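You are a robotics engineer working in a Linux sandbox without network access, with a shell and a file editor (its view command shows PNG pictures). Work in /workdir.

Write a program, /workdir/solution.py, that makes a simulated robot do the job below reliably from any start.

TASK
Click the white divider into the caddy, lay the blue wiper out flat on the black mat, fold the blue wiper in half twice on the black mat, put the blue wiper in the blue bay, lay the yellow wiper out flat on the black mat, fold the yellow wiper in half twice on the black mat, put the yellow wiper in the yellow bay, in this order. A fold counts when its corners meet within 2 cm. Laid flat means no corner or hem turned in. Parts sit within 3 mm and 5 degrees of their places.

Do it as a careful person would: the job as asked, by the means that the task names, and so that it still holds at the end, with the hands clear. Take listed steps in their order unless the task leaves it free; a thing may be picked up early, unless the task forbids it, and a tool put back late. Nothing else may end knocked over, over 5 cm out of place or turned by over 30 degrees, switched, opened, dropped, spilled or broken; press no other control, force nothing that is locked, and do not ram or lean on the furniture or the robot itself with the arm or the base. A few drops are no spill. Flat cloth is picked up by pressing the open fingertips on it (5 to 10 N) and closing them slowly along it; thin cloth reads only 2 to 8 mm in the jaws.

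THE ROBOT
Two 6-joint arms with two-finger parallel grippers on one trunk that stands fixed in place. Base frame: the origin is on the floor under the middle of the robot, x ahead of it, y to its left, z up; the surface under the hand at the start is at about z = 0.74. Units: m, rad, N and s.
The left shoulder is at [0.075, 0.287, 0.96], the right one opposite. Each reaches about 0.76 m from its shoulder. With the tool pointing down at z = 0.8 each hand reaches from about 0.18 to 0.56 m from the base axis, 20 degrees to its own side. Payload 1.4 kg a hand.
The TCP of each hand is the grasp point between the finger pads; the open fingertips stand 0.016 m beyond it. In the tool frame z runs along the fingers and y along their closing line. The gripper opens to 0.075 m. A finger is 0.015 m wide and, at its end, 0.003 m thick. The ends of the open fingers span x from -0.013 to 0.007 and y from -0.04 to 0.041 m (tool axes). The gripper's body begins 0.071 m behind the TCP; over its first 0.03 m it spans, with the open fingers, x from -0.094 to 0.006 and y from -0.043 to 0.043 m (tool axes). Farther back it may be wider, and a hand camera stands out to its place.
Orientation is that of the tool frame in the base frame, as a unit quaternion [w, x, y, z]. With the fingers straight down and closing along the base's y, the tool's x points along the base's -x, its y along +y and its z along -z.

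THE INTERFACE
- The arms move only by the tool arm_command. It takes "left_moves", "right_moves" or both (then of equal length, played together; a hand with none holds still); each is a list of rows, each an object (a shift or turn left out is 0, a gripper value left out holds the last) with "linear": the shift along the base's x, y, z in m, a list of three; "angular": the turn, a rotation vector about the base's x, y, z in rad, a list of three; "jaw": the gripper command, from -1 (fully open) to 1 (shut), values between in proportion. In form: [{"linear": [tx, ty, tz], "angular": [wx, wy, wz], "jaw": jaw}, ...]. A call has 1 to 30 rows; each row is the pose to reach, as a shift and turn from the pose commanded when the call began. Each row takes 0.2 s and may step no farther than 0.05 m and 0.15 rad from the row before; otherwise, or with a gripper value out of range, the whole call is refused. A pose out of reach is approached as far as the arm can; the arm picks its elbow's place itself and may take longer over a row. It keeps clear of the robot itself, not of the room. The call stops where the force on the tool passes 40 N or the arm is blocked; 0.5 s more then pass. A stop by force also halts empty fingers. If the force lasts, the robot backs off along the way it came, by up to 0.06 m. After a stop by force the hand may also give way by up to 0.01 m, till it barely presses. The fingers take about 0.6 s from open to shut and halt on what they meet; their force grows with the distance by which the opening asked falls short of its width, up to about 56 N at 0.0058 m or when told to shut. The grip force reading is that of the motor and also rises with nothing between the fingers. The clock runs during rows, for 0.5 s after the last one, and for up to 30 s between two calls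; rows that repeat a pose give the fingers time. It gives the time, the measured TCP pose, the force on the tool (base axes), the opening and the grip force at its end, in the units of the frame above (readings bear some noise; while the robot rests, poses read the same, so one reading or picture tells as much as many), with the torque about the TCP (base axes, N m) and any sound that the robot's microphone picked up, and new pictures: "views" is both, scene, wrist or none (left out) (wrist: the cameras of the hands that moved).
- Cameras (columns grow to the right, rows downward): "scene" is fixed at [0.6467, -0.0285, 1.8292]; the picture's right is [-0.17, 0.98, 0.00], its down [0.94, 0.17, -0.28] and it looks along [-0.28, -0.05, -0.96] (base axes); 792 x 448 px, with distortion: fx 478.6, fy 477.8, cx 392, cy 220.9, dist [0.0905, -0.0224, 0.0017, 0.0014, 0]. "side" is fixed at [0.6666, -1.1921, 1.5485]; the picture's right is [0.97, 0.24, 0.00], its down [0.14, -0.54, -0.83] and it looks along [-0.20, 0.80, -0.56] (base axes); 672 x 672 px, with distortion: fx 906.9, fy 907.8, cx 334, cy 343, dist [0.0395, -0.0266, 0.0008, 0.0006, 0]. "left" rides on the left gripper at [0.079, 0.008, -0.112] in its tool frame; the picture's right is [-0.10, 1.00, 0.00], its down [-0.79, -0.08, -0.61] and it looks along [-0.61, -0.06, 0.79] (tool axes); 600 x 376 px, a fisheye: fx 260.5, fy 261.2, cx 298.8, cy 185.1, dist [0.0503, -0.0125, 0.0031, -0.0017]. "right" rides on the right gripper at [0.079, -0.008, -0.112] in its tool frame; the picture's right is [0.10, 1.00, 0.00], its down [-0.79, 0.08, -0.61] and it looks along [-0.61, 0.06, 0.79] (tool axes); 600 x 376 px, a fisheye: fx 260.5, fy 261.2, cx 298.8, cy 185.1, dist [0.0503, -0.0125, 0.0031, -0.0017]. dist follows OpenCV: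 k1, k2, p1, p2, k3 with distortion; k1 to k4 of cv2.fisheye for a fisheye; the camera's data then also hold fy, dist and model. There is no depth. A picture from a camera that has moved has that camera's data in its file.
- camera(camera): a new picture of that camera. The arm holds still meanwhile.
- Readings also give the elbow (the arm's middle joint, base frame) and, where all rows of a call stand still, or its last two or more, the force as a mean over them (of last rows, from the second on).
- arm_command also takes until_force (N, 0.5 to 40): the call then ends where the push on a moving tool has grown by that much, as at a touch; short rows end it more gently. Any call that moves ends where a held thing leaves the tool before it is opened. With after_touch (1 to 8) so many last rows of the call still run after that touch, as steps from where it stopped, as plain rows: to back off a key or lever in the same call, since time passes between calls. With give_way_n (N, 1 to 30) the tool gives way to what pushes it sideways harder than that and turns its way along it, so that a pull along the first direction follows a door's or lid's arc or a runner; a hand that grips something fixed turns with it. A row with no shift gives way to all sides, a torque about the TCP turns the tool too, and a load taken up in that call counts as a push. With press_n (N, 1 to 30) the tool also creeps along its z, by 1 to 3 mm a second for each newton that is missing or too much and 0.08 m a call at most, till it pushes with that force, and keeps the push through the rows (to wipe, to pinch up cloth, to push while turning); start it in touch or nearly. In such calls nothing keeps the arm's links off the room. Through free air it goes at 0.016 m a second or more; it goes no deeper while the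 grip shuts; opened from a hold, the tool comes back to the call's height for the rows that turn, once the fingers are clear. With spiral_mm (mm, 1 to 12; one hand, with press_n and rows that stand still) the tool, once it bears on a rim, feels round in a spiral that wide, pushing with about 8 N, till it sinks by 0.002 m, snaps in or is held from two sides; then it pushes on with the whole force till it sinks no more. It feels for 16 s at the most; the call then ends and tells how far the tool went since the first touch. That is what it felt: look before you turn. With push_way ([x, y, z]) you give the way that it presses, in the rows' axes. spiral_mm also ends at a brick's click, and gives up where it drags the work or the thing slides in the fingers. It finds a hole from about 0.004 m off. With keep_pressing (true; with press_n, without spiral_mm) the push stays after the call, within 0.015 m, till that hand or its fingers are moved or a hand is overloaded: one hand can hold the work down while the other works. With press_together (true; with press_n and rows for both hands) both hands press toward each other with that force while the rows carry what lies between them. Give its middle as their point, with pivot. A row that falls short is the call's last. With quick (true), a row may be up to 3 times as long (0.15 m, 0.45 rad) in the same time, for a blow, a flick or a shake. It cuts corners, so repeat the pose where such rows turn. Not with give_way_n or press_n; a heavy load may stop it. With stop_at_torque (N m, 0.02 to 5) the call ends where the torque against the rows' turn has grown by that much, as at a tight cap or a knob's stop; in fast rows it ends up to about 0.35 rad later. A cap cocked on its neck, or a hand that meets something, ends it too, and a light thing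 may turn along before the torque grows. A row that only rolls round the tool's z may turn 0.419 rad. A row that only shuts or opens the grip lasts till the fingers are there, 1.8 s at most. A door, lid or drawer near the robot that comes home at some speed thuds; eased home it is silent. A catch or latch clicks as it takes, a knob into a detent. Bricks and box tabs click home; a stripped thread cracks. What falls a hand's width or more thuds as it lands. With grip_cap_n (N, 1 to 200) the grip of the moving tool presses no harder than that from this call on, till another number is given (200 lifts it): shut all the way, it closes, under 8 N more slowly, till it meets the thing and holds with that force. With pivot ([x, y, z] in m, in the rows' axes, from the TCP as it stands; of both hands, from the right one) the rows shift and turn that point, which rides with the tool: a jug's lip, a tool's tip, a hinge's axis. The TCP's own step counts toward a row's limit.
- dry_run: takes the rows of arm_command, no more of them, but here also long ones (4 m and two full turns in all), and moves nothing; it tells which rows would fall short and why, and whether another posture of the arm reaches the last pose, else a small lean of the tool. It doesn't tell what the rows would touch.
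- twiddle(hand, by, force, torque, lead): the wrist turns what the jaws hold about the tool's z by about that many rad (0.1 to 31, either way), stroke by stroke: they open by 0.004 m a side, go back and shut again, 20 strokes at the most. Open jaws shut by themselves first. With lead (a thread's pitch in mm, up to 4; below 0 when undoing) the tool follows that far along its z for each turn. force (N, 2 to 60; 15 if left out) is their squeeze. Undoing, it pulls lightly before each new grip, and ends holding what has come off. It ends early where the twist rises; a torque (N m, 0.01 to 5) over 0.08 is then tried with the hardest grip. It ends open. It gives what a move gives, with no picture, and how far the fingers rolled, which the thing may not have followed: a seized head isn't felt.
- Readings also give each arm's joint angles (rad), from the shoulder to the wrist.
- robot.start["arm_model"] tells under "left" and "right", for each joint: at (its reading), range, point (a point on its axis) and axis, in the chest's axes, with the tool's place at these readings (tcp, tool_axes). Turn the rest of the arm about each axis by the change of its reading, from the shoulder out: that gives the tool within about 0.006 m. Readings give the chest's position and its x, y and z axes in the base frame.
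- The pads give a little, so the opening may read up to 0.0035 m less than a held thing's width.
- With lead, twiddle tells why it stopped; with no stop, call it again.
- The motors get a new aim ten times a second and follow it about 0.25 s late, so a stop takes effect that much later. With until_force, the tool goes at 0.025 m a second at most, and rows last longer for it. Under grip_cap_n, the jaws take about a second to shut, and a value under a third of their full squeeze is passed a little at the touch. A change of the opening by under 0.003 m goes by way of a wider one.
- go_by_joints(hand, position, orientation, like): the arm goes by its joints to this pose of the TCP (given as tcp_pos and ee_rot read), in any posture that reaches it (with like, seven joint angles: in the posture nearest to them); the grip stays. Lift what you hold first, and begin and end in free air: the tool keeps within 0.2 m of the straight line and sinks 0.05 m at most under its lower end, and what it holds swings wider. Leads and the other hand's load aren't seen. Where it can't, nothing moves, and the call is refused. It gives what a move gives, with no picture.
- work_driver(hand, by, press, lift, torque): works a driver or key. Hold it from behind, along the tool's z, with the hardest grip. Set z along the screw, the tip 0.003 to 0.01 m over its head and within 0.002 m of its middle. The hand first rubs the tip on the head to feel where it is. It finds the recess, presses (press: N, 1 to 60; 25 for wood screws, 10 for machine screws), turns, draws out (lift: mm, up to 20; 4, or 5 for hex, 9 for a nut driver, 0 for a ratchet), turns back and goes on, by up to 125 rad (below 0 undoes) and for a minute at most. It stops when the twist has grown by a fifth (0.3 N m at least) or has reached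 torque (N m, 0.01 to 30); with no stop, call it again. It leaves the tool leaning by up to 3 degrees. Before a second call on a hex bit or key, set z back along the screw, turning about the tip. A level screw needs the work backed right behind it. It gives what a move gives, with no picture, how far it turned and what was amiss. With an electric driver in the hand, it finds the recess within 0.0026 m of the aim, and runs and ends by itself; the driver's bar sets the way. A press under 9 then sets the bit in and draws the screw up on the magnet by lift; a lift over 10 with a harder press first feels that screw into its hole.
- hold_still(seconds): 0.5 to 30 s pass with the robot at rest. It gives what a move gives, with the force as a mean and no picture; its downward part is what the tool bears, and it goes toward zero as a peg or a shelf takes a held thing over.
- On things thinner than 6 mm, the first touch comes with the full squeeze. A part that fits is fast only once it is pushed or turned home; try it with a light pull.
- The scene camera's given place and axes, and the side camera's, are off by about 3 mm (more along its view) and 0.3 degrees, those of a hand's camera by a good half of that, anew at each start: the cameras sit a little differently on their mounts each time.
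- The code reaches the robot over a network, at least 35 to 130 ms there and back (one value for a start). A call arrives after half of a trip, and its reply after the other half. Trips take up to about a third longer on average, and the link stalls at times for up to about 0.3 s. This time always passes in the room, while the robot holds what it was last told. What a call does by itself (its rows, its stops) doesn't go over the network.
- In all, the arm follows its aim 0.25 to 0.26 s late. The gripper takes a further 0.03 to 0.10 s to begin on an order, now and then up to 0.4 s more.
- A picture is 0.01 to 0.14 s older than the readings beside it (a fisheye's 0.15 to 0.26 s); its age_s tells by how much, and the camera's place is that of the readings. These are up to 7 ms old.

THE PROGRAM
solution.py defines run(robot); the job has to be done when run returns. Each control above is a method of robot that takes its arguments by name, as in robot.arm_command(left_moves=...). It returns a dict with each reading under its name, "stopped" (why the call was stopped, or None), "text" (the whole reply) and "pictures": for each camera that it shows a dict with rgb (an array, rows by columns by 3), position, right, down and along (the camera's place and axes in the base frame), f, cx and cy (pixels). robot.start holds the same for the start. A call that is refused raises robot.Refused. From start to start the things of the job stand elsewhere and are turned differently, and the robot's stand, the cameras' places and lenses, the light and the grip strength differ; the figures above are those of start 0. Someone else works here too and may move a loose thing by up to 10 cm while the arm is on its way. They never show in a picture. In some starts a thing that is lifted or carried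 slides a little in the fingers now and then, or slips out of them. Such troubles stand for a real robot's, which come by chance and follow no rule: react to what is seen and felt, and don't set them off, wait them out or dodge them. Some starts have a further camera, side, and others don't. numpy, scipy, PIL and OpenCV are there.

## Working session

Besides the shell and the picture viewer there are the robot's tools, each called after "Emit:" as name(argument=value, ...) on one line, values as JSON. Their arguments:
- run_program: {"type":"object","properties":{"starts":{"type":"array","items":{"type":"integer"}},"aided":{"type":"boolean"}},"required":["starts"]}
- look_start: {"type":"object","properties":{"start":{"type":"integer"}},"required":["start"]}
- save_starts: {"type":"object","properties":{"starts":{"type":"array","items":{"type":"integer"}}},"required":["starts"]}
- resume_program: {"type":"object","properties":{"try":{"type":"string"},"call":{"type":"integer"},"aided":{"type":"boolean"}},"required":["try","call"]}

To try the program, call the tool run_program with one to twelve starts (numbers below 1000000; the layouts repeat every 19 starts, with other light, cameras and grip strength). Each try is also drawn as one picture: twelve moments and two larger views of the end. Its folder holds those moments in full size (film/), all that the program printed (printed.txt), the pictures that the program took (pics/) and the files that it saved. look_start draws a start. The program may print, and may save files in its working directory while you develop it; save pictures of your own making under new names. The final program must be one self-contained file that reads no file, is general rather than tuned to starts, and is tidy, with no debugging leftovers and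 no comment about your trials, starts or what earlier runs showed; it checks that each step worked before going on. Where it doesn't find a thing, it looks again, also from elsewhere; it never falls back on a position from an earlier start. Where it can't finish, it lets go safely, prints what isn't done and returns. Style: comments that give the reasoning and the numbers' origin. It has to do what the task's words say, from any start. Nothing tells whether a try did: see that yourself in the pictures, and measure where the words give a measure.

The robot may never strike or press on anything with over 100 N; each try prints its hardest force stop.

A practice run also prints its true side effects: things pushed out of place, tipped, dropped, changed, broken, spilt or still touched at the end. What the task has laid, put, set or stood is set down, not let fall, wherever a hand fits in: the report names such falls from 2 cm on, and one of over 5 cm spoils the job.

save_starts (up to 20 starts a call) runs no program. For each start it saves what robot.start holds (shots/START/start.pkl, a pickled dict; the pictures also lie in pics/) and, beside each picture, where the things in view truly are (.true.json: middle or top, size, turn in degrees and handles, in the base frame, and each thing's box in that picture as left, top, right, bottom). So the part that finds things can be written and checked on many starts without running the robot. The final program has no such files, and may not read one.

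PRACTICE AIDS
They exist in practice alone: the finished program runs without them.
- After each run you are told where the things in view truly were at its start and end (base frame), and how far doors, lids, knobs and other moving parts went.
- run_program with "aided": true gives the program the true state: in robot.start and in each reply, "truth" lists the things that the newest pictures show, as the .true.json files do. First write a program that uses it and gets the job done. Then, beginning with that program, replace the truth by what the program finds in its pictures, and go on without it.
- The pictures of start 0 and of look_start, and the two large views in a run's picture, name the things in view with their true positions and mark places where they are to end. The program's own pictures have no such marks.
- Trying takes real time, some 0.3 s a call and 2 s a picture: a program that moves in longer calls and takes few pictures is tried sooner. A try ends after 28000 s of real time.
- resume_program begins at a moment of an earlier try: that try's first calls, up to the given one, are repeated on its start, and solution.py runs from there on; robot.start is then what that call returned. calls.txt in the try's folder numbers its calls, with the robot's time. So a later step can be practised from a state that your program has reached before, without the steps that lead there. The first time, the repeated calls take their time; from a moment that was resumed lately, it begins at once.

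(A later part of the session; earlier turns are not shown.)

```bash
cd /workdir; ls; wc -l parts/* dev.py; cat parts/10_geometry.py parts/30_arms.py
```

```text
__pycache__
dev.py
ex.py
lg
lib0.py
mock.py
parts
pics
runs
shots
show.py
sn.py
solution.py
start0
t1.py
t2.py
t3.py
t4.py
t5.py
t6.py
t7.py
t8.py
t9.py
t_col.py
t_err.py
t_loc.py
tmp
vis.py
   132 parts/10_geometry.py
    98 parts/20_landmarks.py
   328 parts/30_arms.py
   185 parts/40_bench.py
   202 parts/50_divider.py
   133 parts/60_outline.py
   170 parts/70_handling.py
   164 parts/75_flat.py
    84 parts/80_fold.py
   356 dev.py
  1852 total
import itertools
import re

import cv2
import numpy as np
from scipy.ndimage import binary_fill_holes, gaussian_filter1d, maximum_filter1d
from scipy.spatial.transform import Rotation

# ----------------------------------------------------------------------------------------------
# Geometry and cameras. Lengths are in m; headings and tilts are in degrees.
# ----------------------------------------------------------------------------------------------

TABLE_Z = 0.74  # from the robot's description
UP = np.array([0.0, 0.0, 1.0])
norm = np.linalg.norm


class Trouble(Exception):
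    """A step could not be done."""


def need(result, otherwise):
    """Pass a result on, or end the step where there is none."""
    if result is None or result is False or result is np.False_:
        raise Trouble(otherwise)
    return result


def listed(item):
    return item if isinstance(item, list) else [item]


def wrap(angle, period=360):
    return (angle + period / 2) % period - period / 2


def heading(v):
    return np.degrees(np.arctan2(v[1], v[0]))


def toward(angle):
    return np.array([np.cos(np.radians(angle)), np.sin(np.radians(angle)), 0.0])


def spun(v, angle):
    return Rotation.from_euler("z", angle, degrees=True).apply(v)


def unit(v):
    return np.asarray(v, float) / (norm(v) + 1e-12)


def at(point, z):
    return np.array([point[0], point[1], z])


def mix(a, b, share):
    return a + (b - a) * share


def rectangle(middle, length, width, angle):
    """Corners, anticlockwise, of a level rectangle whose length lies along the heading."""
    u, v = toward(angle) * length / 2, toward(angle + 90) * width / 2
    return middle + np.array([-u - v, u - v, u + v, v - u])


def depth_inside(polygon, points):
    """How far each point lies inside a convex anticlockwise polygon (below 0: outside)."""
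    a = np.asarray(polygon)[:, :2]
    along = np.roll(a, -1, axis=0) - a
    inward = np.column_stack([-along[:, 1], along[:, 0]]) / norm(along, axis=1)[:, None]
    return (np.asarray(points)[..., :2] @ inward.T - (a * inward).sum(1)).min(-1)


def project(cam, points):
    """Pixels of points in the base frame, by OpenCV's two lens models."""
    d = np.asarray(points, float) - cam["position"]
    x, y, z = d @ cam["right"], d @ cam["down"], d @ cam["along"]
    k = cam.get("dist", np.zeros(5))
    if cam.get("model") == "fisheye":
        r = np.hypot(x, y) + 1e-12
        t = np.arctan2(r, z)
        t2 = t * t
        s = t * (1 + t2 * (k[0] + t2 * (k[1] + t2 * (k[2] + t2 * k[3])))) / r
        u, v = x * s, y * s
    else:
        a, b = x / z, y / z
        r2 = a * a + b * b
        s = 1 + r2 * (k[0] + r2 * (k[1] + r2 * k[4]))
        u = a * s + 2 * k[2] * a * b + k[3] * (r2 + 2 * a * a)
        v = b * s + k[2] * (r2 + 2 * b * b) + 2 * k[3] * a * b
    return np.stack([cam["f"] * u + cam["cx"], cam.get("fy", cam["f"]) * v + cam["cy"]], -1)


def sample(image, pixels):
    pixels = pixels.astype(np.float32)
    return cv2.remap(image, pixels[..., 0], pixels[..., 1], cv2.INTER_LINEAR)


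def displaced(cam, error, pivot):
    """The camera turned by the rotation vector error[:3] about pivot and shifted by error[3:]."""
    turn = Rotation.from_rotvec(error[:3]).as_matrix()
    axes = {name: turn @ cam[name] for name in ("right", "down", "along")}
    return dict(cam, position=pivot + turn @ (cam["position"] - pivot) + error[3:], **axes)


class TopView:
    """A picture redrawn on a level plane: rows run along the base's x, columns along its y."""

    def __init__(self, cam, low, high, z, pitch):
        self.low, self.z, self.pitch = np.asarray(low[:2], float), z, pitch
        self.points = self.grid(low, high, z, pitch)
        pixels = project(cam, self.points)
        self.rgb = sample(cam["rgb"].astype(np.float32), pixels)
        self.seen = sample(cam["clear"].astype(np.float32), pixels) > 0.99
        self.seen &= (self.points - cam["position"]) @ cam["along"] > 0

    @staticmethod
    def grid(low, high, z, pitch):
        x, y = np.meshgrid(np.arange(low[0], high[0], pitch), np.arange(low[1], high[1], pitch),
                           indexing="ij")
        return np.stack([x, y, np.full_like(x, z)], -1)

    def place(self, cells):
        """Base-frame points of OpenCV (column, row) cells."""
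        xy = self.low + np.reshape(cells, (-1, 2))[:, ::-1] * self.pitch
        return np.column_stack([xy, np.full(len(xy), self.z)])

    def cell(self, points):
        return ((np.asarray(points)[..., :2] - self.low) / self.pitch)[..., ::-1]


# ----------------------------------------------------------------------------------------------
# The arms. A pose is (place of the fingertips, orientation of the tool).
# ----------------------------------------------------------------------------------------------

HANDS = ("left", "right")
SIDE = {"left": 1, "right": -1}
TIP = np.array([-0.003, 0.0, 0.016])  # middle of the fingers' ends, from the TCP, in tool axes
OPEN = 0.075
POINT_DOWN = Rotation.from_matrix(np.diag([-1.0, 1.0, -1.0]))
# Link lengths and joint ranges, read off robot.start["arm_model"].
SHOULDER_OUT, SHOULDER_Z, UPPER_ARM, FOREARM, WRIST_LINK = 0.02, 0.96, 0.264, 0.2522, 0.074
WRIST_FROM_TCP = np.array([-0.0442, 0.0, -0.1665])
MOST_TWIST = 104  # the wrist rolls by 118 degrees either way; leaning the tool uses up the rest
# The hand's camera hangs under a tool that leans outward: at this tilt it clears the table by 2 cm.
LOW_TILT = 38
TRAVEL_Z = TABLE_Z + 0.075  # the divider and a crumpled wiper stand up to 66 mm high


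def tool(yaw, tilt=0.0):
    """Fingers down, closing across the heading yaw, their tips leaning that way by tilt."""
    return Rotation.from_euler("ZY", [yaw, -tilt], degrees=True) * POINT_DOWN


def yaw_and_tilt(turn):
    across, fingers = turn.as_matrix().T[1:]
    yaw = wrap(heading(across) - 90)
    return yaw, np.degrees(np.arctan2(fingers @ toward(yaw), -fingers[2]))


def hands_apart(poses):
    """Whether two grippers keep clear, each taken as 6 cm balls round body, camera and wrist."""
    balls = np.array([(-0.055, 0, -0.09), (0, 0, -0.09), (0.06, 0, -0.115), WRIST_FROM_TCP])
    one, other = (tip + turn.apply(balls - TIP) for tip, turn in poses)
    return norm(one[:, None] - other, axis=-1).min() > 0.12


class Hand:
    """One arm's reach, and what its camera has shown about the error of its readings."""

    # The error (rotation vector, shift) is taken as offsets of the six joints, plus the scene
    # camera's own offset, plus a part that changes over a hand's width, plus the gears' play.
    JOINT_SPREAD = np.radians([1.5, 2.5, 3.5, 4.0, 1.5, 2.5]) ** 2
    FRAME_SPREAD = np.diag([0.006] * 3 + [0.006] * 3) ** 2
    LOCAL_SPREAD = np.diag([0.005] * 3 + [0.002] * 3) ** 2
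    PLAY_SPREAD = np.diag([0.003] * 3 + [0.0015] * 3) ** 2

    def __init__(self, name, start):
        self.name = name
        self.base = at(start["arm_model"][name]["point"][0], SHOULDER_Z)
        self.sightings, self.weights = [], []

    def posture(self, tip, turn):
        """Inverse kinematics: least room to a joint's end (rad), the joints' axes and places."""
        axes = turn.as_matrix()
        wrist = tip + axes @ (WRIST_FROM_TCP - TIP)
        out = unit(at(wrist - self.base, 0))
        across = np.array([-out[1], out[0], 0.0])
        pitch = np.arctan2(axes[:, 2] @ out, axes[2, 2]) % (2 * np.pi)
        shoulder = self.base + SHOULDER_OUT * out
        knuckle = wrist - WRIST_LINK * (np.sin(pitch) * out + np.cos(pitch) * UP)
        span = knuckle - shoulder
        cosine = (span @ span - UPPER_ARM ** 2 - FOREARM ** 2) / (2 * UPPER_ARM * FOREARM)
        bend = np.arccos(min(max(cosine, -1), 1))
        lift = np.arctan2(span @ out, span[2]) - np.arctan2(FOREARM * np.sin(bend),
                                                            UPPER_ARM + FOREARM * np.cos(bend))
        elbow = shoulder + UPPER_ARM * (np.sin(lift) * out + np.cos(lift) * UP)
        swing = np.sin(pitch) * UP - np.cos(pitch) * out
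        # The elbow reads 0.24 rad when straight; it is kept 0.3 rad short of that singularity.
        room = min(bend - 0.3, 2.814 - bend, 2.059 - lift, 1.535 + lift,
                   1.535 - abs(pitch - lift - bend - 0.24),
                   2.059 - np.arccos(min(max(-axes[:, 0] @ swing, -1), 1)))
        return (room, np.array([UP, across, across, across, swing, axes[:, 2]]),
                np.array([self.base, shoulder, elbow, knuckle, wrist, wrist]))

    def bearing(self, point):
        return heading(point - self.base)

    def least_tilt(self, tip, yaw, least=0):
        """The least tilt with which the fingertips reach a place, or None."""
        if self.bearing(tip) * SIDE[self.name] < -57:
            return None  # farther across, the forearm would meet the trunk
        if abs(yaw - self.bearing(tip)) > MOST_TWIST:
            return None
        most = min(80, LOW_TILT + 250 * max(tip[2] - TABLE_Z - 0.01, 0))
        error = self.error(tip, tool(yaw, least))
        read_tip, undo = tip - error[3:], Rotation.from_rotvec(-error[:3])
        for tilt in np.arange(min(least, most), most + 1, 2):
            if self.posture(read_tip, undo * tool(yaw, tilt))[0] > 0.13:
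                return tilt
        return None

    def pose(self, tip, yaw, least=0):
        tilt = self.least_tilt(tip, yaw, least)
        return tip, tool(yaw, max(least, LOW_TILT) if tilt is None else tilt)

    def leaning(self, tip, turn):
        """The pose with its fingertips leant outward just as far as the reach needs."""
        axis = toward(self.bearing(tip) - 90)
        for angle in np.radians(np.arange(0, 62, 2)):
            pose = tip, Rotation.from_rotvec(angle * axis) * turn
            if self.posture(*self.corrected(pose, -1))[0] > 0.13:
                break
        return pose

    def _features(self, tip, turn):
        _, axes, places = self.posture(tip, turn)
        jacobian = np.hstack([axes, np.cross(axes, tip - places)]).T
        return jacobian, np.concatenate([tip / 0.12, turn.as_matrix().ravel() / 1.2])

    def _kinship(self, a, b):
        near = np.exp(-0.5 * np.sum((a[1] - b[1]) ** 2))
        return (a[0] * self.JOINT_SPREAD) @ b[0].T + self.FRAME_SPREAD + near * self.LOCAL_SPREAD

    def error(self, tip, turn):
        """The expected error of the readings at a pose (Gaussian process regression)."""
        if not self.sightings:
            return np.zeros(6)
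        here = self._features(tip, turn)
        error = sum(self._kinship(here, s[0]) @ w for s, w in zip(self.sightings, self.weights))
        # The play stays as last seen so long as the hand has hardly moved.
        still = np.exp(-0.5 * np.sum((here[1] - self.sightings[-1][0][1]) ** 2) / 0.6 ** 2)
        return error + still * self.PLAY_SPREAD @ self.weights[-1]

    def learn(self, tip, turn, error, spread):
        self.sightings = self.sightings[-19:] + [(self._features(tip, turn), error, spread)]
        matrix = np.block([[self._kinship(a[0], b[0]) + (a is b) * (a[2] + self.PLAY_SPREAD)
                            for b in self.sightings] for a in self.sightings])
        errors = np.concatenate([s[1] for s in self.sightings])
        self.weights = np.linalg.solve(matrix, errors).reshape(-1, 6)

    def corrected(self, pose, sign):
        """From a read pose to the true one (sign 1), or back (sign -1)."""
        error = sign * self.error(*pose)
        return pose[0] + error[3:], Rotation.from_rotvec(error[:3]) * pose[1]


class Arms:
    """Moves the hands to true poses and gives pictures with true camera places."""

    def __init__(self, robot):
        self.robot, self.reply = robot, robot.start
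        self.hand = {name: Hand(name, robot.start) for name in HANDS}
        self.commanded = {name: self.read(name) for name in HANDS}
        self.landmarks = self.grey_patch = None
        self.tint = {}

    def read(self, name):
        w, x, y, z = self.reply[name + "_ee_rot"]
        turn = Rotation.from_quat([x, y, z, w])
        return self.reply[name + "_tcp_pos"] + turn.apply(TIP), turn

    def where(self, name):
        return self.hand[name].corrected(self.read(name), 1)

    def gap(self, name):
        return self.reply[name + "_finger_gap"]

    def squeeze(self, name):
        return self.reply[name + "_grasp_force"]

    def heard(self):
        return self.reply["text"].partition("heard:")[2].partition("\n")[0]

    def push(self, name):
        """How hard the hand bears on what is under it."""
        return self.reply.get(name + "_mean force", self.reply[name + "_force"])[2]

    def play(self, rows, views=None, **options):
        """Play each hand's rows of (fingertips, orientation, opening), given as they are read.

        Tells whether all of them were reached.
        """
        if "press_n" in options:
            options["push_way"] = [0, 0, -1]  # along leaning fingers it would skid
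        while all(rows.values()):
            call = dict(options)
            for name in rows:
                tip, turn = self.commanded[name]
                moves = call[name + "_moves"] = []
                for to, to_turn, gap in rows[name][:30]:
                    shift = to - to_turn.apply(TIP) - tip + turn.apply(TIP)
                    moves.append({"linear": shift.tolist(),
                                  "angular": (to_turn * turn.inv()).as_rotvec().tolist()})
                    if gap is not None:
                        moves[-1]["jaw"] = float(np.clip(1 - 2 * gap / OPEN, -1, 1))
                    self.commanded[name] = to, to_turn
                if views and len(rows[name]) <= 30:
                    call["views"] = views
            self.reply = self.robot.arm_command(**call)
            text = self.reply["text"]
            short = bool(self.reply["stopped"]) or "out of reach" in text
            if short or "press_n" in options:
                self.settle(rows)
            # Cloth that only settles in the jaws stops a call too; the caller checks its grip.
            stirred = re.search(r"stopped in row (\d+).*left the tool", text)
            if short and not stirred:
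                return False
            rows = {name: r[int(stirred[1]) if stirred else 30:] for name, r in rows.items()}
            if stirred and all(rows.values()):  # the arm was behind its rows when it stopped
                bridge = self.rows_through({name: r[0][:2] for name, r in rows.items()}, 0.2, None)
                rows = {name: bridge[name][:-1] + rows[name] for name in rows}
        return True

    def rows_through(self, ways, speed, gap):
        rows, last = {name: [] for name in ways}, dict(self.commanded)
        gaps = gap if isinstance(gap, dict) else dict.fromkeys(ways, gap)
        for stage in zip(*map(listed, ways.values())):
            goal = dict(zip(ways, stage))
            shift = {name: goal[name][0] - last[name][0] for name in ways}
            swing = {name: (goal[name][1] * last[name][1].inv()).as_rotvec() for name in ways}
            # A row lasts 0.2 s and may turn 0.15 rad.
            count = max(int(max(norm(shift[name]) / (0.2 * speed), norm(swing[name]) / 0.12))
                        for name in ways) + 1
            for name, share in itertools.product(ways, np.arange(1, count + 1) / count):
                rows[name].append((last[name][0] + share * shift[name],
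                                   Rotation.from_rotvec(share * swing[name]) * last[name][1],
                                   gaps[name]))
            last = goal
        return rows

    def move(self, ways, **options):
        """Move hands together through true poses: ways holds a pose or a list for each hand."""
        return self.glide({name: [self.hand[name].corrected(pose, -1) for pose in listed(way)]
                           for name, way in ways.items()}, **options)

    def glide(self, ways, speed=0.15, gap=None, rest=0, **options):
        """The same for poses as they are read; rest rows at the end let the arm catch up."""
        rows = self.rows_through(ways, speed, gap)
        if options.get("views"):
            rest = max(rest, 3)  # the arm and the picture are each a quarter of a second late
        return self.play({name: r + r[-1:] * rest for name, r in rows.items()}, **options)

    def travel(self, goals, **options):
        """Go to poses in arcs round the shoulders, high enough to pass over everything."""
        ways = {}
        for name, (goal, goal_turn) in goals.items():
            hand, ends = self.hand[name], (self.where(name), (goal, goal_turn))
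            floor = TRAVEL_Z if norm((goal - ends[0][0])[:2]) > 0.03 else 0
            ends = np.array([(hand.bearing(tip), norm((tip - hand.base)[:2]), max(tip[2], floor),
                              *yaw_and_tilt(turn)) for tip, turn in ends])
            ends[:, 3] = ends[:, 0] + np.clip(wrap(ends[:, 3] - ends[:, 0]), -MOST_TWIST, MOST_TWIST)
            ways[name] = [hand.leaning(at(hand.base + radius * toward(bearing), z), tool(yaw, tilt))
                          for bearing, radius, z, yaw, tilt in np.linspace(*ends, 5)]
            ways[name].append((goal, goal_turn))
        done = self.move(ways, speed=0.22, rest=1, **options)
        self.settle(goals)
        return done

    def untangle(self, name, tip, turn):
        """Let the robot find its own way to a pose, where a straight one has failed."""
        try:
            self.reply = self.robot.go_by_joints(hand=name, position=(tip - turn.apply(TIP)).tolist(),
                                                 orientation=np.roll(turn.as_quat(), 1).tolist())
        except self.robot.Refused as refusal:
            print(f"The {name} arm finds no way: {refusal}")
        self.settle([name])

    def stay(self, names, gaps, **options):
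        """Hold the pose for one row for each opening in gaps (None leaves the fingers be)."""
        return self.play({name: [(*self.commanded[name], gap) for gap in gaps] for name in names},
                         **options)

    def rise(self, names, height, **options):
        """Lift straight up, leaning the tool only where the reach needs it."""
        poses = {name: self.where(name) for name in names}
        done = self.move({name: self.hand[name].leaning(tip + height * UP, turn)
                          for name, (tip, turn) in poses.items()}, **options)
        self.settle(names)
        return done

    def settle(self, names):
        """In free air the arm rests where it is told: this sheds what pressing left unknown."""
        self.commanded.update({name: self.read(name) for name in names})

    def picture(self, camera):
        """The picture that came with the last move, or a new one, without its colour cast."""
        cam = self.reply["pictures"].pop(camera, None)
        cam = dict(cam or self.robot.camera(camera=camera)["pictures"][camera])
        cam["clear"] = np.ones(cam["rgb"].shape[:2], bool)
        if camera in HANDS:
            cam["clear"] = clear_of_gripper(cam, *self.read(camera), self.gap(camera))
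        if camera not in self.tint and self.grey_patch is not None:
            seen = sample(cam["rgb"] * cam["clear"][..., None], project(cam, self.grey_patch))
            grey = seen[(seen.min(-1) > 25) & (seen.min(-1) > 0.7 * seen.max(-1))]
            if len(grey) > 400:
                self.tint[camera] = np.float32(grey.mean() / grey.mean(0))
        cam["rgb"] = cam["rgb"] * self.tint.get(camera, np.ones(3, np.float32))
        return cam

    def look(self, name, landmarks=None):
        """A picture of the hand's camera at its true place; the hand learns from it."""
        cam, hand, (tip, turn) = self.picture(name), self.hand[name], self.read(name)
        guess = hand.error(tip, turn)
        edges = (landmarks or self.landmarks)(displaced(cam, guess, tip)["position"])
        # Unseen, the hand may be 6 degrees (30 pixels) off; later, a degree or two.
        angle, shift, reaches = 0.06, 0.012, (30, 20, 10, 5, 3, 3)
        if len(hand.sightings) > 1:
            angle, shift, reaches = 0.015, 0.006, (12, 7, 4, 3)
        error, information, fitted = fit_edges(lambda x: displaced(cam, x, tip), edge_layers(cam),
                                               edges, guess,
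                                               np.diag([angle] * 3 + [shift] * 3) ** 2, reaches)
        if len(fitted) >= 35:
            hand.learn(tip, turn, error, np.linalg.inv(information / 2 + np.eye(6) * 100))
        cam["located"] = len(fitted) >= 100
        if not cam["located"]:
            error = hand.error(tip, turn)
        cam["hand"] = tip + error[3:], Rotation.from_rotvec(error[:3]) * turn
        return displaced(cam, error, tip)


def clear_of_gripper(cam, tip, turn, gap):
    """The pixels of a hand's camera that lie inside its image circle and beside the gripper."""
    g = gap / 2
    # Hulls, in tool axes, that just cover a finger and the gripper's body in the picture.
    finger = np.array([(0.004, g - 0.001, 0.018), (0.004, g + 0.005, 0.018),
                       (0.008, g + 0.013, -0.03), (0.012, g + 0.021, -0.068),
                       (0.004, g + 0.02, -0.082), (-0.055, g - 0.002, -0.068),
                       (0.008, g - 0.001, -0.068)])
    body = [(0.008, s * y, z) for s in (1, -1)
            for y, z in ((0.044, -0.071), (0, -0.071), (0.04, -0.095), (0.03, -0.125))]
    clear = np.zeros(cam["rgb"].shape[:2], np.uint8)
    cv2.circle(clear, (round(cam["cx"]), round(cam["cy"])), clear.shape[1] // 2 - 2, 1, -1)
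    for solid in (finger, finger * [1, -1, 1], body):
        pixels = project(cam, tip + turn.apply(solid - TIP))
        cv2.fillConvexPoly(clear, cv2.convexHull(pixels.astype(np.int32)), 0)
    return clear > 0
```

```bash
cd /workdir; cat parts/60_outline.py parts/70_handling.py
```

```text
# ----------------------------------------------------------------------------------------------
# Seeing a wiper: a square of stiffish cloth, known by its colour and read by its outline.
# ----------------------------------------------------------------------------------------------

WIPER_SIDE, PLY = 0.285, 0.0025


def hue(view, colour):
    """How much of the colour each point has: in grey levels, and as 1 for cloth, 0 for the mat."""
    red, _, blue = np.moveaxis(cv2.GaussianBlur(view.rgb, (0, 0), 1), -1, 0)
    tint, usual = (blue - red, 0.44) if colour == "blue" else (red - blue, 0.66)
    return tint, tint / (blue + red + 20) / usual


def cloth_mask(view, colour):
    """Where a top view shows the colour, with the border halfway through the lens's blur."""
    tint, share = hue(view, colour)
    rough, blur = share > 0.57, round(0.003 / view.pitch)
    border = morph(rough, cv2.MORPH_GRADIENT, blur)
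    full = cv2.dilate(tint, np.ones((2 * blur + 5,) * 2))
    return np.where(border, tint > 0.45 * full, rough) & view.seen


class Corner:
    """A corner of an outline, with the directions in which its two edges leave it."""

    def __init__(self, points, index):
        # The edges are read from 6 to 24 mm off the corner, where the lens has not rounded them.
        edges = [points[(index + s * np.arange(3, 13)) % len(points)] for s in (1, -1)]
        self.ahead, self.back = (unit(np.polyfit(np.arange(10), e, 1)[0]) for e in edges)
        self.index, self.tip = index, points[index]
        self.angle = (heading(self.back) - heading(self.ahead)) % 360
        self.inward = heading(self.ahead) + self.angle / 2
        normals = np.cross(UP, [self.ahead, self.back])
        offsets = [(e - self.tip) @ n for e, n in zip(edges, normals)]
        beyond = np.linalg.lstsq(normals, np.mean(offsets, 1), rcond=0.2)[0]
        self.tip = self.tip + beyond
        # A corner of the cloth itself is square and pointed; the end of a pleat is round.
        self.doubt = (((self.angle - 90) / 22) ** 2 + (max(norm(beyond) - 0.002, 0) / 0.003) ** 2
                      + (np.std(offsets, 1).max() / 0.0008) ** 2)


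class Outline:
    """What shows of a wiper from above."""

    STEP = 0.002

    def __init__(self, view, mask):
        self.view, self.mask = view, mask
        self.share = mask.sum() * (view.pitch / WIPER_SIDE) ** 2  # 1 when it lies flat
        self.middle = view.points[mask].mean(0)
        self.depth = cv2.distanceTransform(mask.astype(np.uint8), cv2.DIST_L2, 5) * view.pitch
        contours, _ = cv2.findContours(mask.astype(np.uint8), cv2.RETR_EXTERNAL,
                                       cv2.CHAIN_APPROX_NONE)
        ring = gaussian_filter1d(view.place(max(contours, key=len)), 1.5, axis=0, mode="wrap")
        way = np.cumsum(norm(ring - np.roll(ring, 1, axis=0), axis=1))
        self.points = np.column_stack([np.interp(np.arange(0, way[-1], self.STEP), way, axis,
                                                 period=way[-1]) for axis in ring.T])
        ahead, back = (np.roll(self.points, s, axis=0) - self.points for s in (-8, 8))
        self.bend = wrap(heading(ahead.T) - heading(-back.T))  # anticlockwise: above 0 if convex
        peaks = (self.bend == maximum_filter1d(self.bend, 15, mode="wrap")) & (self.bend > 35)
        self.corners = [Corner(self.points, index) for index in np.flatnonzero(peaks)]

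    @classmethod
    def find(cls, cam, bench, colour):
        """The wiper-sized patch of the colour nearest to the mat, outside the caddy, or None."""
        low, high = BENCH_LOW, BENCH_HIGH
        for pitch in (0.003, 0.001):
            view = TopView(cam, low, high, MAT_Z + PLY, pitch)
            mask = cloth_mask(view, colour) & (depth_inside(bench.caddy_outline(), view.points) < 0)
            _, labels = cv2.connectedComponents(morph(mask, cv2.MORPH_OPEN, 2).astype(np.uint8))
            shares = np.bincount(labels.ravel())[1:] * (pitch / WIPER_SIDE) ** 2
            sized = 1 + np.flatnonzero((shares > 0.08) & (shares < 1.2))
            distances = [norm(view.points[labels == label].mean(0) - bench.mat) for label in sized]
            if min(distances, default=1) > 0.6:  # beyond that, it is somebody else's cloth
                return None
            patch = labels == sized[np.argmin(distances)]
            low, high = view.points[patch].min(0) - 0.06, view.points[patch].max(0) + 0.06
        return cls(view, binary_fill_holes(patch))

    def hems(self):
        """(doubt, corner, next corner) for stretches that may be a whole hem, likeliest first."""
        found = []
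        for first, second in itertools.permutations(self.corners, 2):
            steps = (second.index - first.index) % len(self.points)
            short = WIPER_SIDE - steps * self.STEP  # waves take up some of its length
            if -0.03 < short < 0.15:
                bend = np.roll(self.bend, -first.index)[10:steps - 9]
                kinks = (min(bend.min(), 0) / 30) ** 2 + (max(bend.max(), 0) / 60) ** 2
                found.append((first.doubt + second.doubt + kinks + (short / 0.06) ** 2,
                              first, second))
        return sorted(found, key=lambda hem: hem[0])


class Quad:
    """The four-cornered figure that a spread or folded wiper's outline makes.

    Its corners run anticlockwise: near right, far right, far left, near left.
    """

    def __init__(self, outline):
        points = outline.points
        middle, size, angle = cv2.minAreaRect(points[:, :2].astype(np.float32))
        corners = np.roll(rectangle(at(middle, points[0, 2]), *size, angle),
                          round(angle / 90), axis=0)
        for _ in range(2):
            corners = np.array([self._meeting(points, corners[i], corners[[i - 1, i - 3]])
                                for i in range(4)])
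        self.corners, self.middle = corners, corners.mean(0)
        edges = np.roll(corners, -1, axis=0) - corners
        self.sides = norm(edges, axis=1)
        self.angle = np.average(wrap(heading(edges.T) - [0, 90, 180, 270]), weights=self.sides)
        apart = norm(points[:, None] - corners, axis=-1)
        outs = np.array([toward(self.angle + 90 * i - 135) for i in range(4)])
        reach, aside = points @ outs.T, points @ np.cross(UP, outs).T
        # The outline's width 5 mm short of each tip: 15 mm with blur, twice that if turned in.
        self.bluntness = np.ma.array(aside, mask=reach < reach.max(0) - 0.005).ptp(0).filled()
        self.waviness = np.abs(depth_inside(corners, points[apart.min(1) > 0.025])).max(initial=0)

    @staticmethod
    def _meeting(points, corner, neighbours):
        """Where the two edges meet, read far enough from the corner to skip a turned-in tip."""
        normals, offsets = [], []
        for along in map(unit, neighbours - corner):
            across = np.cross(UP, along)
            s, t = (points - corner) @ along, (points - corner) @ across
            near = (s > 0.022) & (s < 0.07) & (np.abs(t) < 0.8 * s)
            slope, offset = np.polyfit(s[near], t[near], 1) if near.sum() > 9 else (0, 0)
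            normals.append(across - np.clip(slope, -0.5, 0.5) * along)
            offsets.append(offset)
        return corner + np.linalg.lstsq(normals, offsets, rcond=None)[0]


# ----------------------------------------------------------------------------------------------
# Handling cloth with the fingertips.
# ----------------------------------------------------------------------------------------------

PINCH = 0.04  # the least opening that gathers a ridge tall enough to hold
MARGIN = 0.016  # nearer to a hem, a closing finger slides off it
HOVER = 0.07  # from here a hand's camera sees both the cloth and enough landmarks
BITE = 0.028  # of a hem, this much makes a loop that holds, yet springs flat when let go


def lean(turn, way, angle):
    """The orientation with the wrist swung toward the heading way."""
    return Rotation.from_rotvec(toward(way + 90) * np.radians(angle)) * turn


class Scoop:
    """A grip on an edge: one finger pins the cloth, the other sweeps the edge up against it."""

    def __init__(self, pin, out, yaw, tilt, bite=BITE):
        self.pin, self.out, self.yaw, self.tilt = pin, out, yaw, tilt
        self.gap = bite + 0.012
        self.shut = pin, tool(yaw, tilt)

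    def pose(self, misses):
        """Rolled by 2 degrees, the sweeping finger stands a ply lower than the other. A miss
        means that it rode over the edge, or else that the other did not pin: try both ways."""
        return (self.pin + toward(self.out) * self.gap / 2,
                lean(self.shut[1], self.out, (2, 4, 0.5)[misses % 3]))


class Handling:
    """The moves from which a wiper's steps are made."""

    def __init__(self, work, colour):
        self.work, self.arms, self.bench, self.colour = work, work.arms, work.bench, colour
        self.hand = work.arms.hand
        self.outline = self.other = self.doubted = None
        self.misses = dict.fromkeys(HANDS, 0)

    def see(self):
        for cam in self.work.viewpoints("left"):
            self.outline = Outline.find(cam, self.bench, self.colour)
            self.other = Outline.find(cam, self.bench, "yellow") if self.colour == "blue" else None
            if self.outline:
                return self.outline
        raise Trouble("it is nowhere to be seen")

    def on_mat(self, wish, length, width):
        """The place nearest to wish for a piece this size: on the mat, clear of the other wiper."""
        places = TopView.grid(wish - 0.25, wish + 0.25, MAT_Z, 0.005).reshape(-1, 3)
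        corners = places[:, None] + rectangle(np.zeros(3), length, width, 0)
        lack = np.maximum(0.02 - depth_inside(self.bench.mat_outline, corners).min(1), 0)
        if self.other:
            clear = np.abs(self.other.points[::4, :2] - places[:, None, :2]) - (length / 2, width / 2)
            lack += 0.5 * np.maximum(0.04 - clear.max(-1).min(-1), 0)
        return places[np.argmin(norm(places - wish, axis=1) + 6 * lack)]

    def lies_on_mat(self, quad):
        return depth_inside(self.bench.mat_outline, quad.corners).min() > 0.002

    def surface(self, point):
        return at(point, self.bench.ground(point) + PLY / 2)

    def still_there(self, cam, point):
        """Whether a hand's camera shows the cloth round a point as the outline has it."""
        view = TopView(cam, point - 0.04, point + 0.04, self.outline.view.z, 0.001)
        expected = sample(self.outline.mask.astype(np.float32), self.outline.view.cell(view.points))
        _, found = hue(view, self.colour)  # in the hand's shadow it falls to a third
        missing, extra = (morph(wrong & view.seen, cv2.MORPH_OPEN, 3).sum() / (view.seen.sum() + 1)
                          for wrong in ((found < 0.2) & (expected > 0.5),
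                                        (found > 0.6) & (expected < 0.5)))
        print("TEST still", round(missing, 2), round(extra, 2))
        # Seen aslant, a heap also covers ground behind it. If the next overview shows the wiper
        # where it was, the alarm is not believed again.
        unmoved = self.doubted is not None and norm(self.doubted - self.outline.middle) < 0.004
        if unmoved or (missing < 0.1 and extra < 0.2):
            return True
        self.doubted = self.outline.middle
        return False

    def touch(self, poses, gap, force):
        """Set the open fingertips on the cloth and press."""
        arms = self.arms
        over = {name: self.hand[name].leaning(tip + HOVER * UP, turn)
                for name, (tip, turn) in poses.items()}
        need(arms.travel(over, gap=gap, views="wrist"), "a hand could not get there")
        for name, (tip, _) in poses.items():
            need(self.still_there(arms.look(name), tip), "it has been moved")
        down = {name: [self.hand[name].leaning(tip + height * UP, turn) for height in (0.015, 0.002)]
                for name, (tip, turn) in poses.items()}
        need(arms.move(down, speed=0.06), "a hand was blocked")
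        arms.stay(poses, [None] * 4, press_n=force)

    def pinch(self, poses):
        self.touch(poses, PINCH, 7)
        self.arms.stay(poses, [PINCH * 2 / 3, PINCH / 3, 0, 0], press_n=7)
        self.tighten(poses)
        self.check_grip(poses)

    def scoop(self, grips, hold=0.0, force=8):
        arms, rows = self.arms, {}
        self.touch({name: grip.pose(self.misses[name]) for name, grip in grips.items()},
                   {name: grip.gap for name, grip in grips.items()}, force)
        DEBUG("pressed", self, grips)
        for name, grip in grips.items():
            tip, turn = arms.commanded[name]
            rows[name] = [(tip - toward(grip.out) * 0.45 * (grip.gap - gap), turn, gap)
                          for gap in (*np.linspace(grip.gap, hold, 6)[1:], hold)]
        arms.play(rows, press_n=force)
        self.tighten(grips)
        DEBUG("scooped", self, grips)
        self.misses.update({name: (self.misses[name] + 1) * (not self.holds(name)) for name in grips})
        self.check_grip(grips)

    def tighten(self, names):
        """Fingers that rub on the mat are slow: give them time to reach their full squeeze."""
        if min(map(self.arms.squeeze, names)) < 25:
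            self.arms.stay(names, [0, 0])

    def holds(self, name):
        """Shut on a ridge of cloth the jaws read 2 mm, and under 0.5 mm on nothing."""
        return self.arms.gap(name) > 0.0005 and self.arms.squeeze(name) > 1.5

    def check_grip(self, names):
        need(all(map(self.holds, names)), "it is not in the fingers")

    def carry(self, ways, **options):
        need(self.arms.move(ways, **options), "a hand could not go on")
        self.check_grip(ways)

    def let_go(self, names, gap=0.05):
        self.arms.stay(names, [gap / 2, gap, gap])
        self.arms.rise(names, 0.05)

    def put_down(self):
        """Lower whatever a hand still holds to the bench, and free the hands."""
        arms = self.arms
        poses = {name: arms.where(name) for name in HANDS}
        busy = [name for name in HANDS if norm(poses[name][0] - PARKED[name][0]) > 0.05]
        holding = [name for name in busy if arms.gap(name) < 0.02
                   and poses[name][0][2] > TABLE_Z + 0.03]
        if holding:
            shift = self.bench.mat[0] - 0.07 - np.mean([poses[name][0][0] for name in holding])
            arms.move({name: self.hand[name].leaning(at(poses[name][0] + [shift, 0, 0], MAT_Z + 0.015),
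                                                     tool(yaw_and_tilt(poses[name][1])[0], 15))
                       for name in holding}, speed=0.1)
        if busy:
            arms.stay(busy, [0.02, 0.05, 0.05])
            arms.rise(busy, HOVER)

    def slide(self, paths, turn=0.0, gap=0.01):
        """Press lightly and push the cloth along: it clings to the pads more than to the mat."""
        ways = {}
        for name, path in paths.items():
            yaws = self.hand[name].bearing(np.mean(path, 0)) + np.linspace(-turn, turn, len(path)) / 2
            ways[name] = [self.hand[name].pose(self.surface(place), yaw, 10)
                          for place, yaw in zip(path, yaws)]
        self.touch({name: way[0] for name, way in ways.items()}, gap, 3)
        sunk = {name: (self.arms.where(name)[0] - way[0][0]) * UP for name, way in ways.items()}
        self.arms.move({name: [(tip + sunk[name], turn) for tip, turn in way[1:]]
                        for name, way in ways.items()}, speed=0.05, press_n=3, rest=1)
        self.arms.rise(paths, HOVER)

    def turn(self, middle, goal, spots, angle):
        """Slide the whole wiper round by angle and its middle to goal, with a hand on each spot."""
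        self.slide({name: [mix(middle, goal, share) + spun(spot - middle, share * angle)
                           for share in np.linspace(0, 1, 7)] for name, spot in zip(HANDS, spots)},
                   angle, gap=0.03)
```

```bash
cd /workdir; cat tmp/80_fold_over.py
```

```text
class FirstFold(Handling):
    """Lift the flat wiper by the middles of its side hems: its halves then hang equally long."""

    def run(self):
        quad = Quad(self.see())
        middles = {"left": quad.corners[2:].mean(0), "right": quad.corners[:2].mean(0)}
        across = heading(middles["left"] - middles["right"])
        self.pinch({name: self.hand[name].pose(
            self.surface(middles[name] - SIDE[name] * MARGIN * toward(across)),
            across - 90 - 90 * SIDE[name], 15) for name in HANDS})
        drop = WIPER_SIDE / 2 - 0.01
        crease = self.on_mat(SecondFold.STRIP - [0.02, 0, 0], WIPER_SIDE / 2, WIPER_SIDE)
        crease[0] -= WIPER_SIDE / 4 - 0.01

        def path(*stations):
            return {name: [self.hand[name].leaning(
                crease + [ahead, SIDE[name] * (WIPER_SIDE / 2 - MARGIN + 0.004), height],
                tool(-90 * SIDE[name], 15)) for ahead, height in stations] for name in HANDS}

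        self.arms.rise(HANDS, 0.06, speed=0.08)
        self.carry(path((drop + 0.07, drop + 0.02)), speed=0.08, rest=4)
        DEBUG("hung1", self)
        self.carry(path((drop + 0.035, drop - 0.015), (drop - 0.03, drop - 0.04), (0.01, 0.014),
                        (0, 0.007)), speed=0.07)
        self.let_go(HANDS, 0.035)


class SecondFold(Handling):
    """Scoop up the strip's near end and lay it on the far end, where the hands see that lie.

    A pinch would get the upper ply alone; a finger that sweeps along the mat pushes both.
    """

    STRIP = np.array([0.44, -0.03, MAT_Z])  # here both hands reach both ends from their sides
    BITE = 0.034  # the inner ply of the loop needs 6 mm more than a single one
    # The grippers' bodies stick out toward each other: their tilts must add up to 48 degrees.
    # The one on the open side stands nearly upright, so that its whole tip sweeps the mat.
    TILT = {"left": 40, "right": 8}
    INSET = {"left": MARGIN, "right": MARGIN + 0.003}

    def run(self):
        quad = self.line_up()
        self.scoop({name: Scoop(self.spot(name, corner, quad.angle, self.BITE, PLY), quad.angle + 180,
                                quad.angle - 90 * SIDE[name], self.TILT[name], self.BITE + 0.004)
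                    for name, corner in zip(HANDS, quad.corners[[3, 0]])}, force=P["F"])
        DEBUG("held", self)
        self.turn_over(quad)

    def line_up(self):
        """Turn the strip clockwise to lie straight ahead, with its open side on the right."""
        wish = np.maximum(self.STRIP, self.bench.mat - [1, 0.04, 1])  # room beside the caddy
        place = self.on_mat(wish, WIPER_SIDE - 0.02, WIPER_SIDE / 2)
        for _ in range(4):
            quad = Quad(self.see())
            angle = quad.angle + 90 * (quad.sides[1] > quad.sides[0])
            print("TEST strip", (quad.sides * 1e3).round(), (quad.bluntness * 1e3).round(), round(quad.waviness * 1e3), round(angle), quad.middle - place)
            DEBUG("strip", self)
            if abs(angle) < 8 and np.all(abs(quad.middle - place) < (0.015, 0.02, 1)):
                return quad
            self.turn(quad.middle, place, quad.middle + spun([[0.07, 0.04, 0], [-0.09, -0.04, 0]], angle),
                      -angle)
        raise Trouble("the strip cannot be turned")

    def spot(self, name, corner, angle, ahead, height):
        return at(corner, MAT_Z) + spun([ahead, -SIDE[name] * self.INSET[name], height], angle)

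    def path(self, corners, *stations):
        angle = heading(corners[0] - corners[1]) - 90
        return {name: [self.hand[name].leaning(self.spot(name, corner, angle, *station),
                                               tool(angle - 90 * SIDE[name], self.TILT[name]))
                       for station in stations] for name, corner in zip(HANDS, corners)}

    def lying_corner(self, name, guess):
        """The far corner on a hand's side, as that hand's camera shows it."""
        cam = self.arms.look(name)
        view = TopView(cam, guess - 0.06, guess + 0.06, MAT_Z + PLY, 0.001)
        points = view.points[morph(cloth_mask(view, self.colour), cv2.MORPH_OPEN, 1)]
        need(len(points) > 100, "the far end is not in view")
        corner = points[np.argmax(points @ [1, SIDE[name], 0])]
        print("TEST free", name, ((corner - guess) * 1e3).round())
        DEBUG("free", self, cam, name)
        return corner

    def turn_over(self, quad):
        arms, half = self.arms, WIPER_SIDE / 2
        # Lifting the near end also draws the far one in, to where the hands reach it upright.
        ends = rectangle(self.on_mat(at((0.42, quad.middle[1]), MAT_Z), half, half),
                         half, quad.sides[3], 0)[[2, 1]]
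        arms.rise(HANDS, 0.02, speed=0.06)
        self.carry(self.path(ends, (-half - 0.05, 0.13), (-half, half - self.BITE + 0.015)),
                   speed=0.07, views="wrist")
        arms.settle(HANDS)
        ends = [self.lying_corner(name, end) for name, end in zip(HANDS, ends)]
        ends[0] = ends[1] + unit(ends[0] - ends[1]) * quad.sides[3]
        DEBUG("half", self)
        ahead = P["over"] - self.BITE
        self.carry(self.path(ends, (ahead - 0.055, 0.09), (ahead - 0.01, 0.04), (ahead, 0.018)),
                   speed=0.06, rest=2)
        DEBUG("down", self)
        arms.play({name: [(tip + [gap / 2, 0, 0], turn, gap) for gap in (0.015, 0.03, 0.045, 0.045)]
                   for name, (tip, turn) in arms.commanded.items()})
        DEBUG("open", self)
        arms.move(self.path(ends, (ahead + 0.025, P["sweep"]), (0.035, P["sweep"])), speed=0.04)
        arms.rise(HANDS, HOVER)


P = dict(F=14, over=0.008, sweep=0.015)
```

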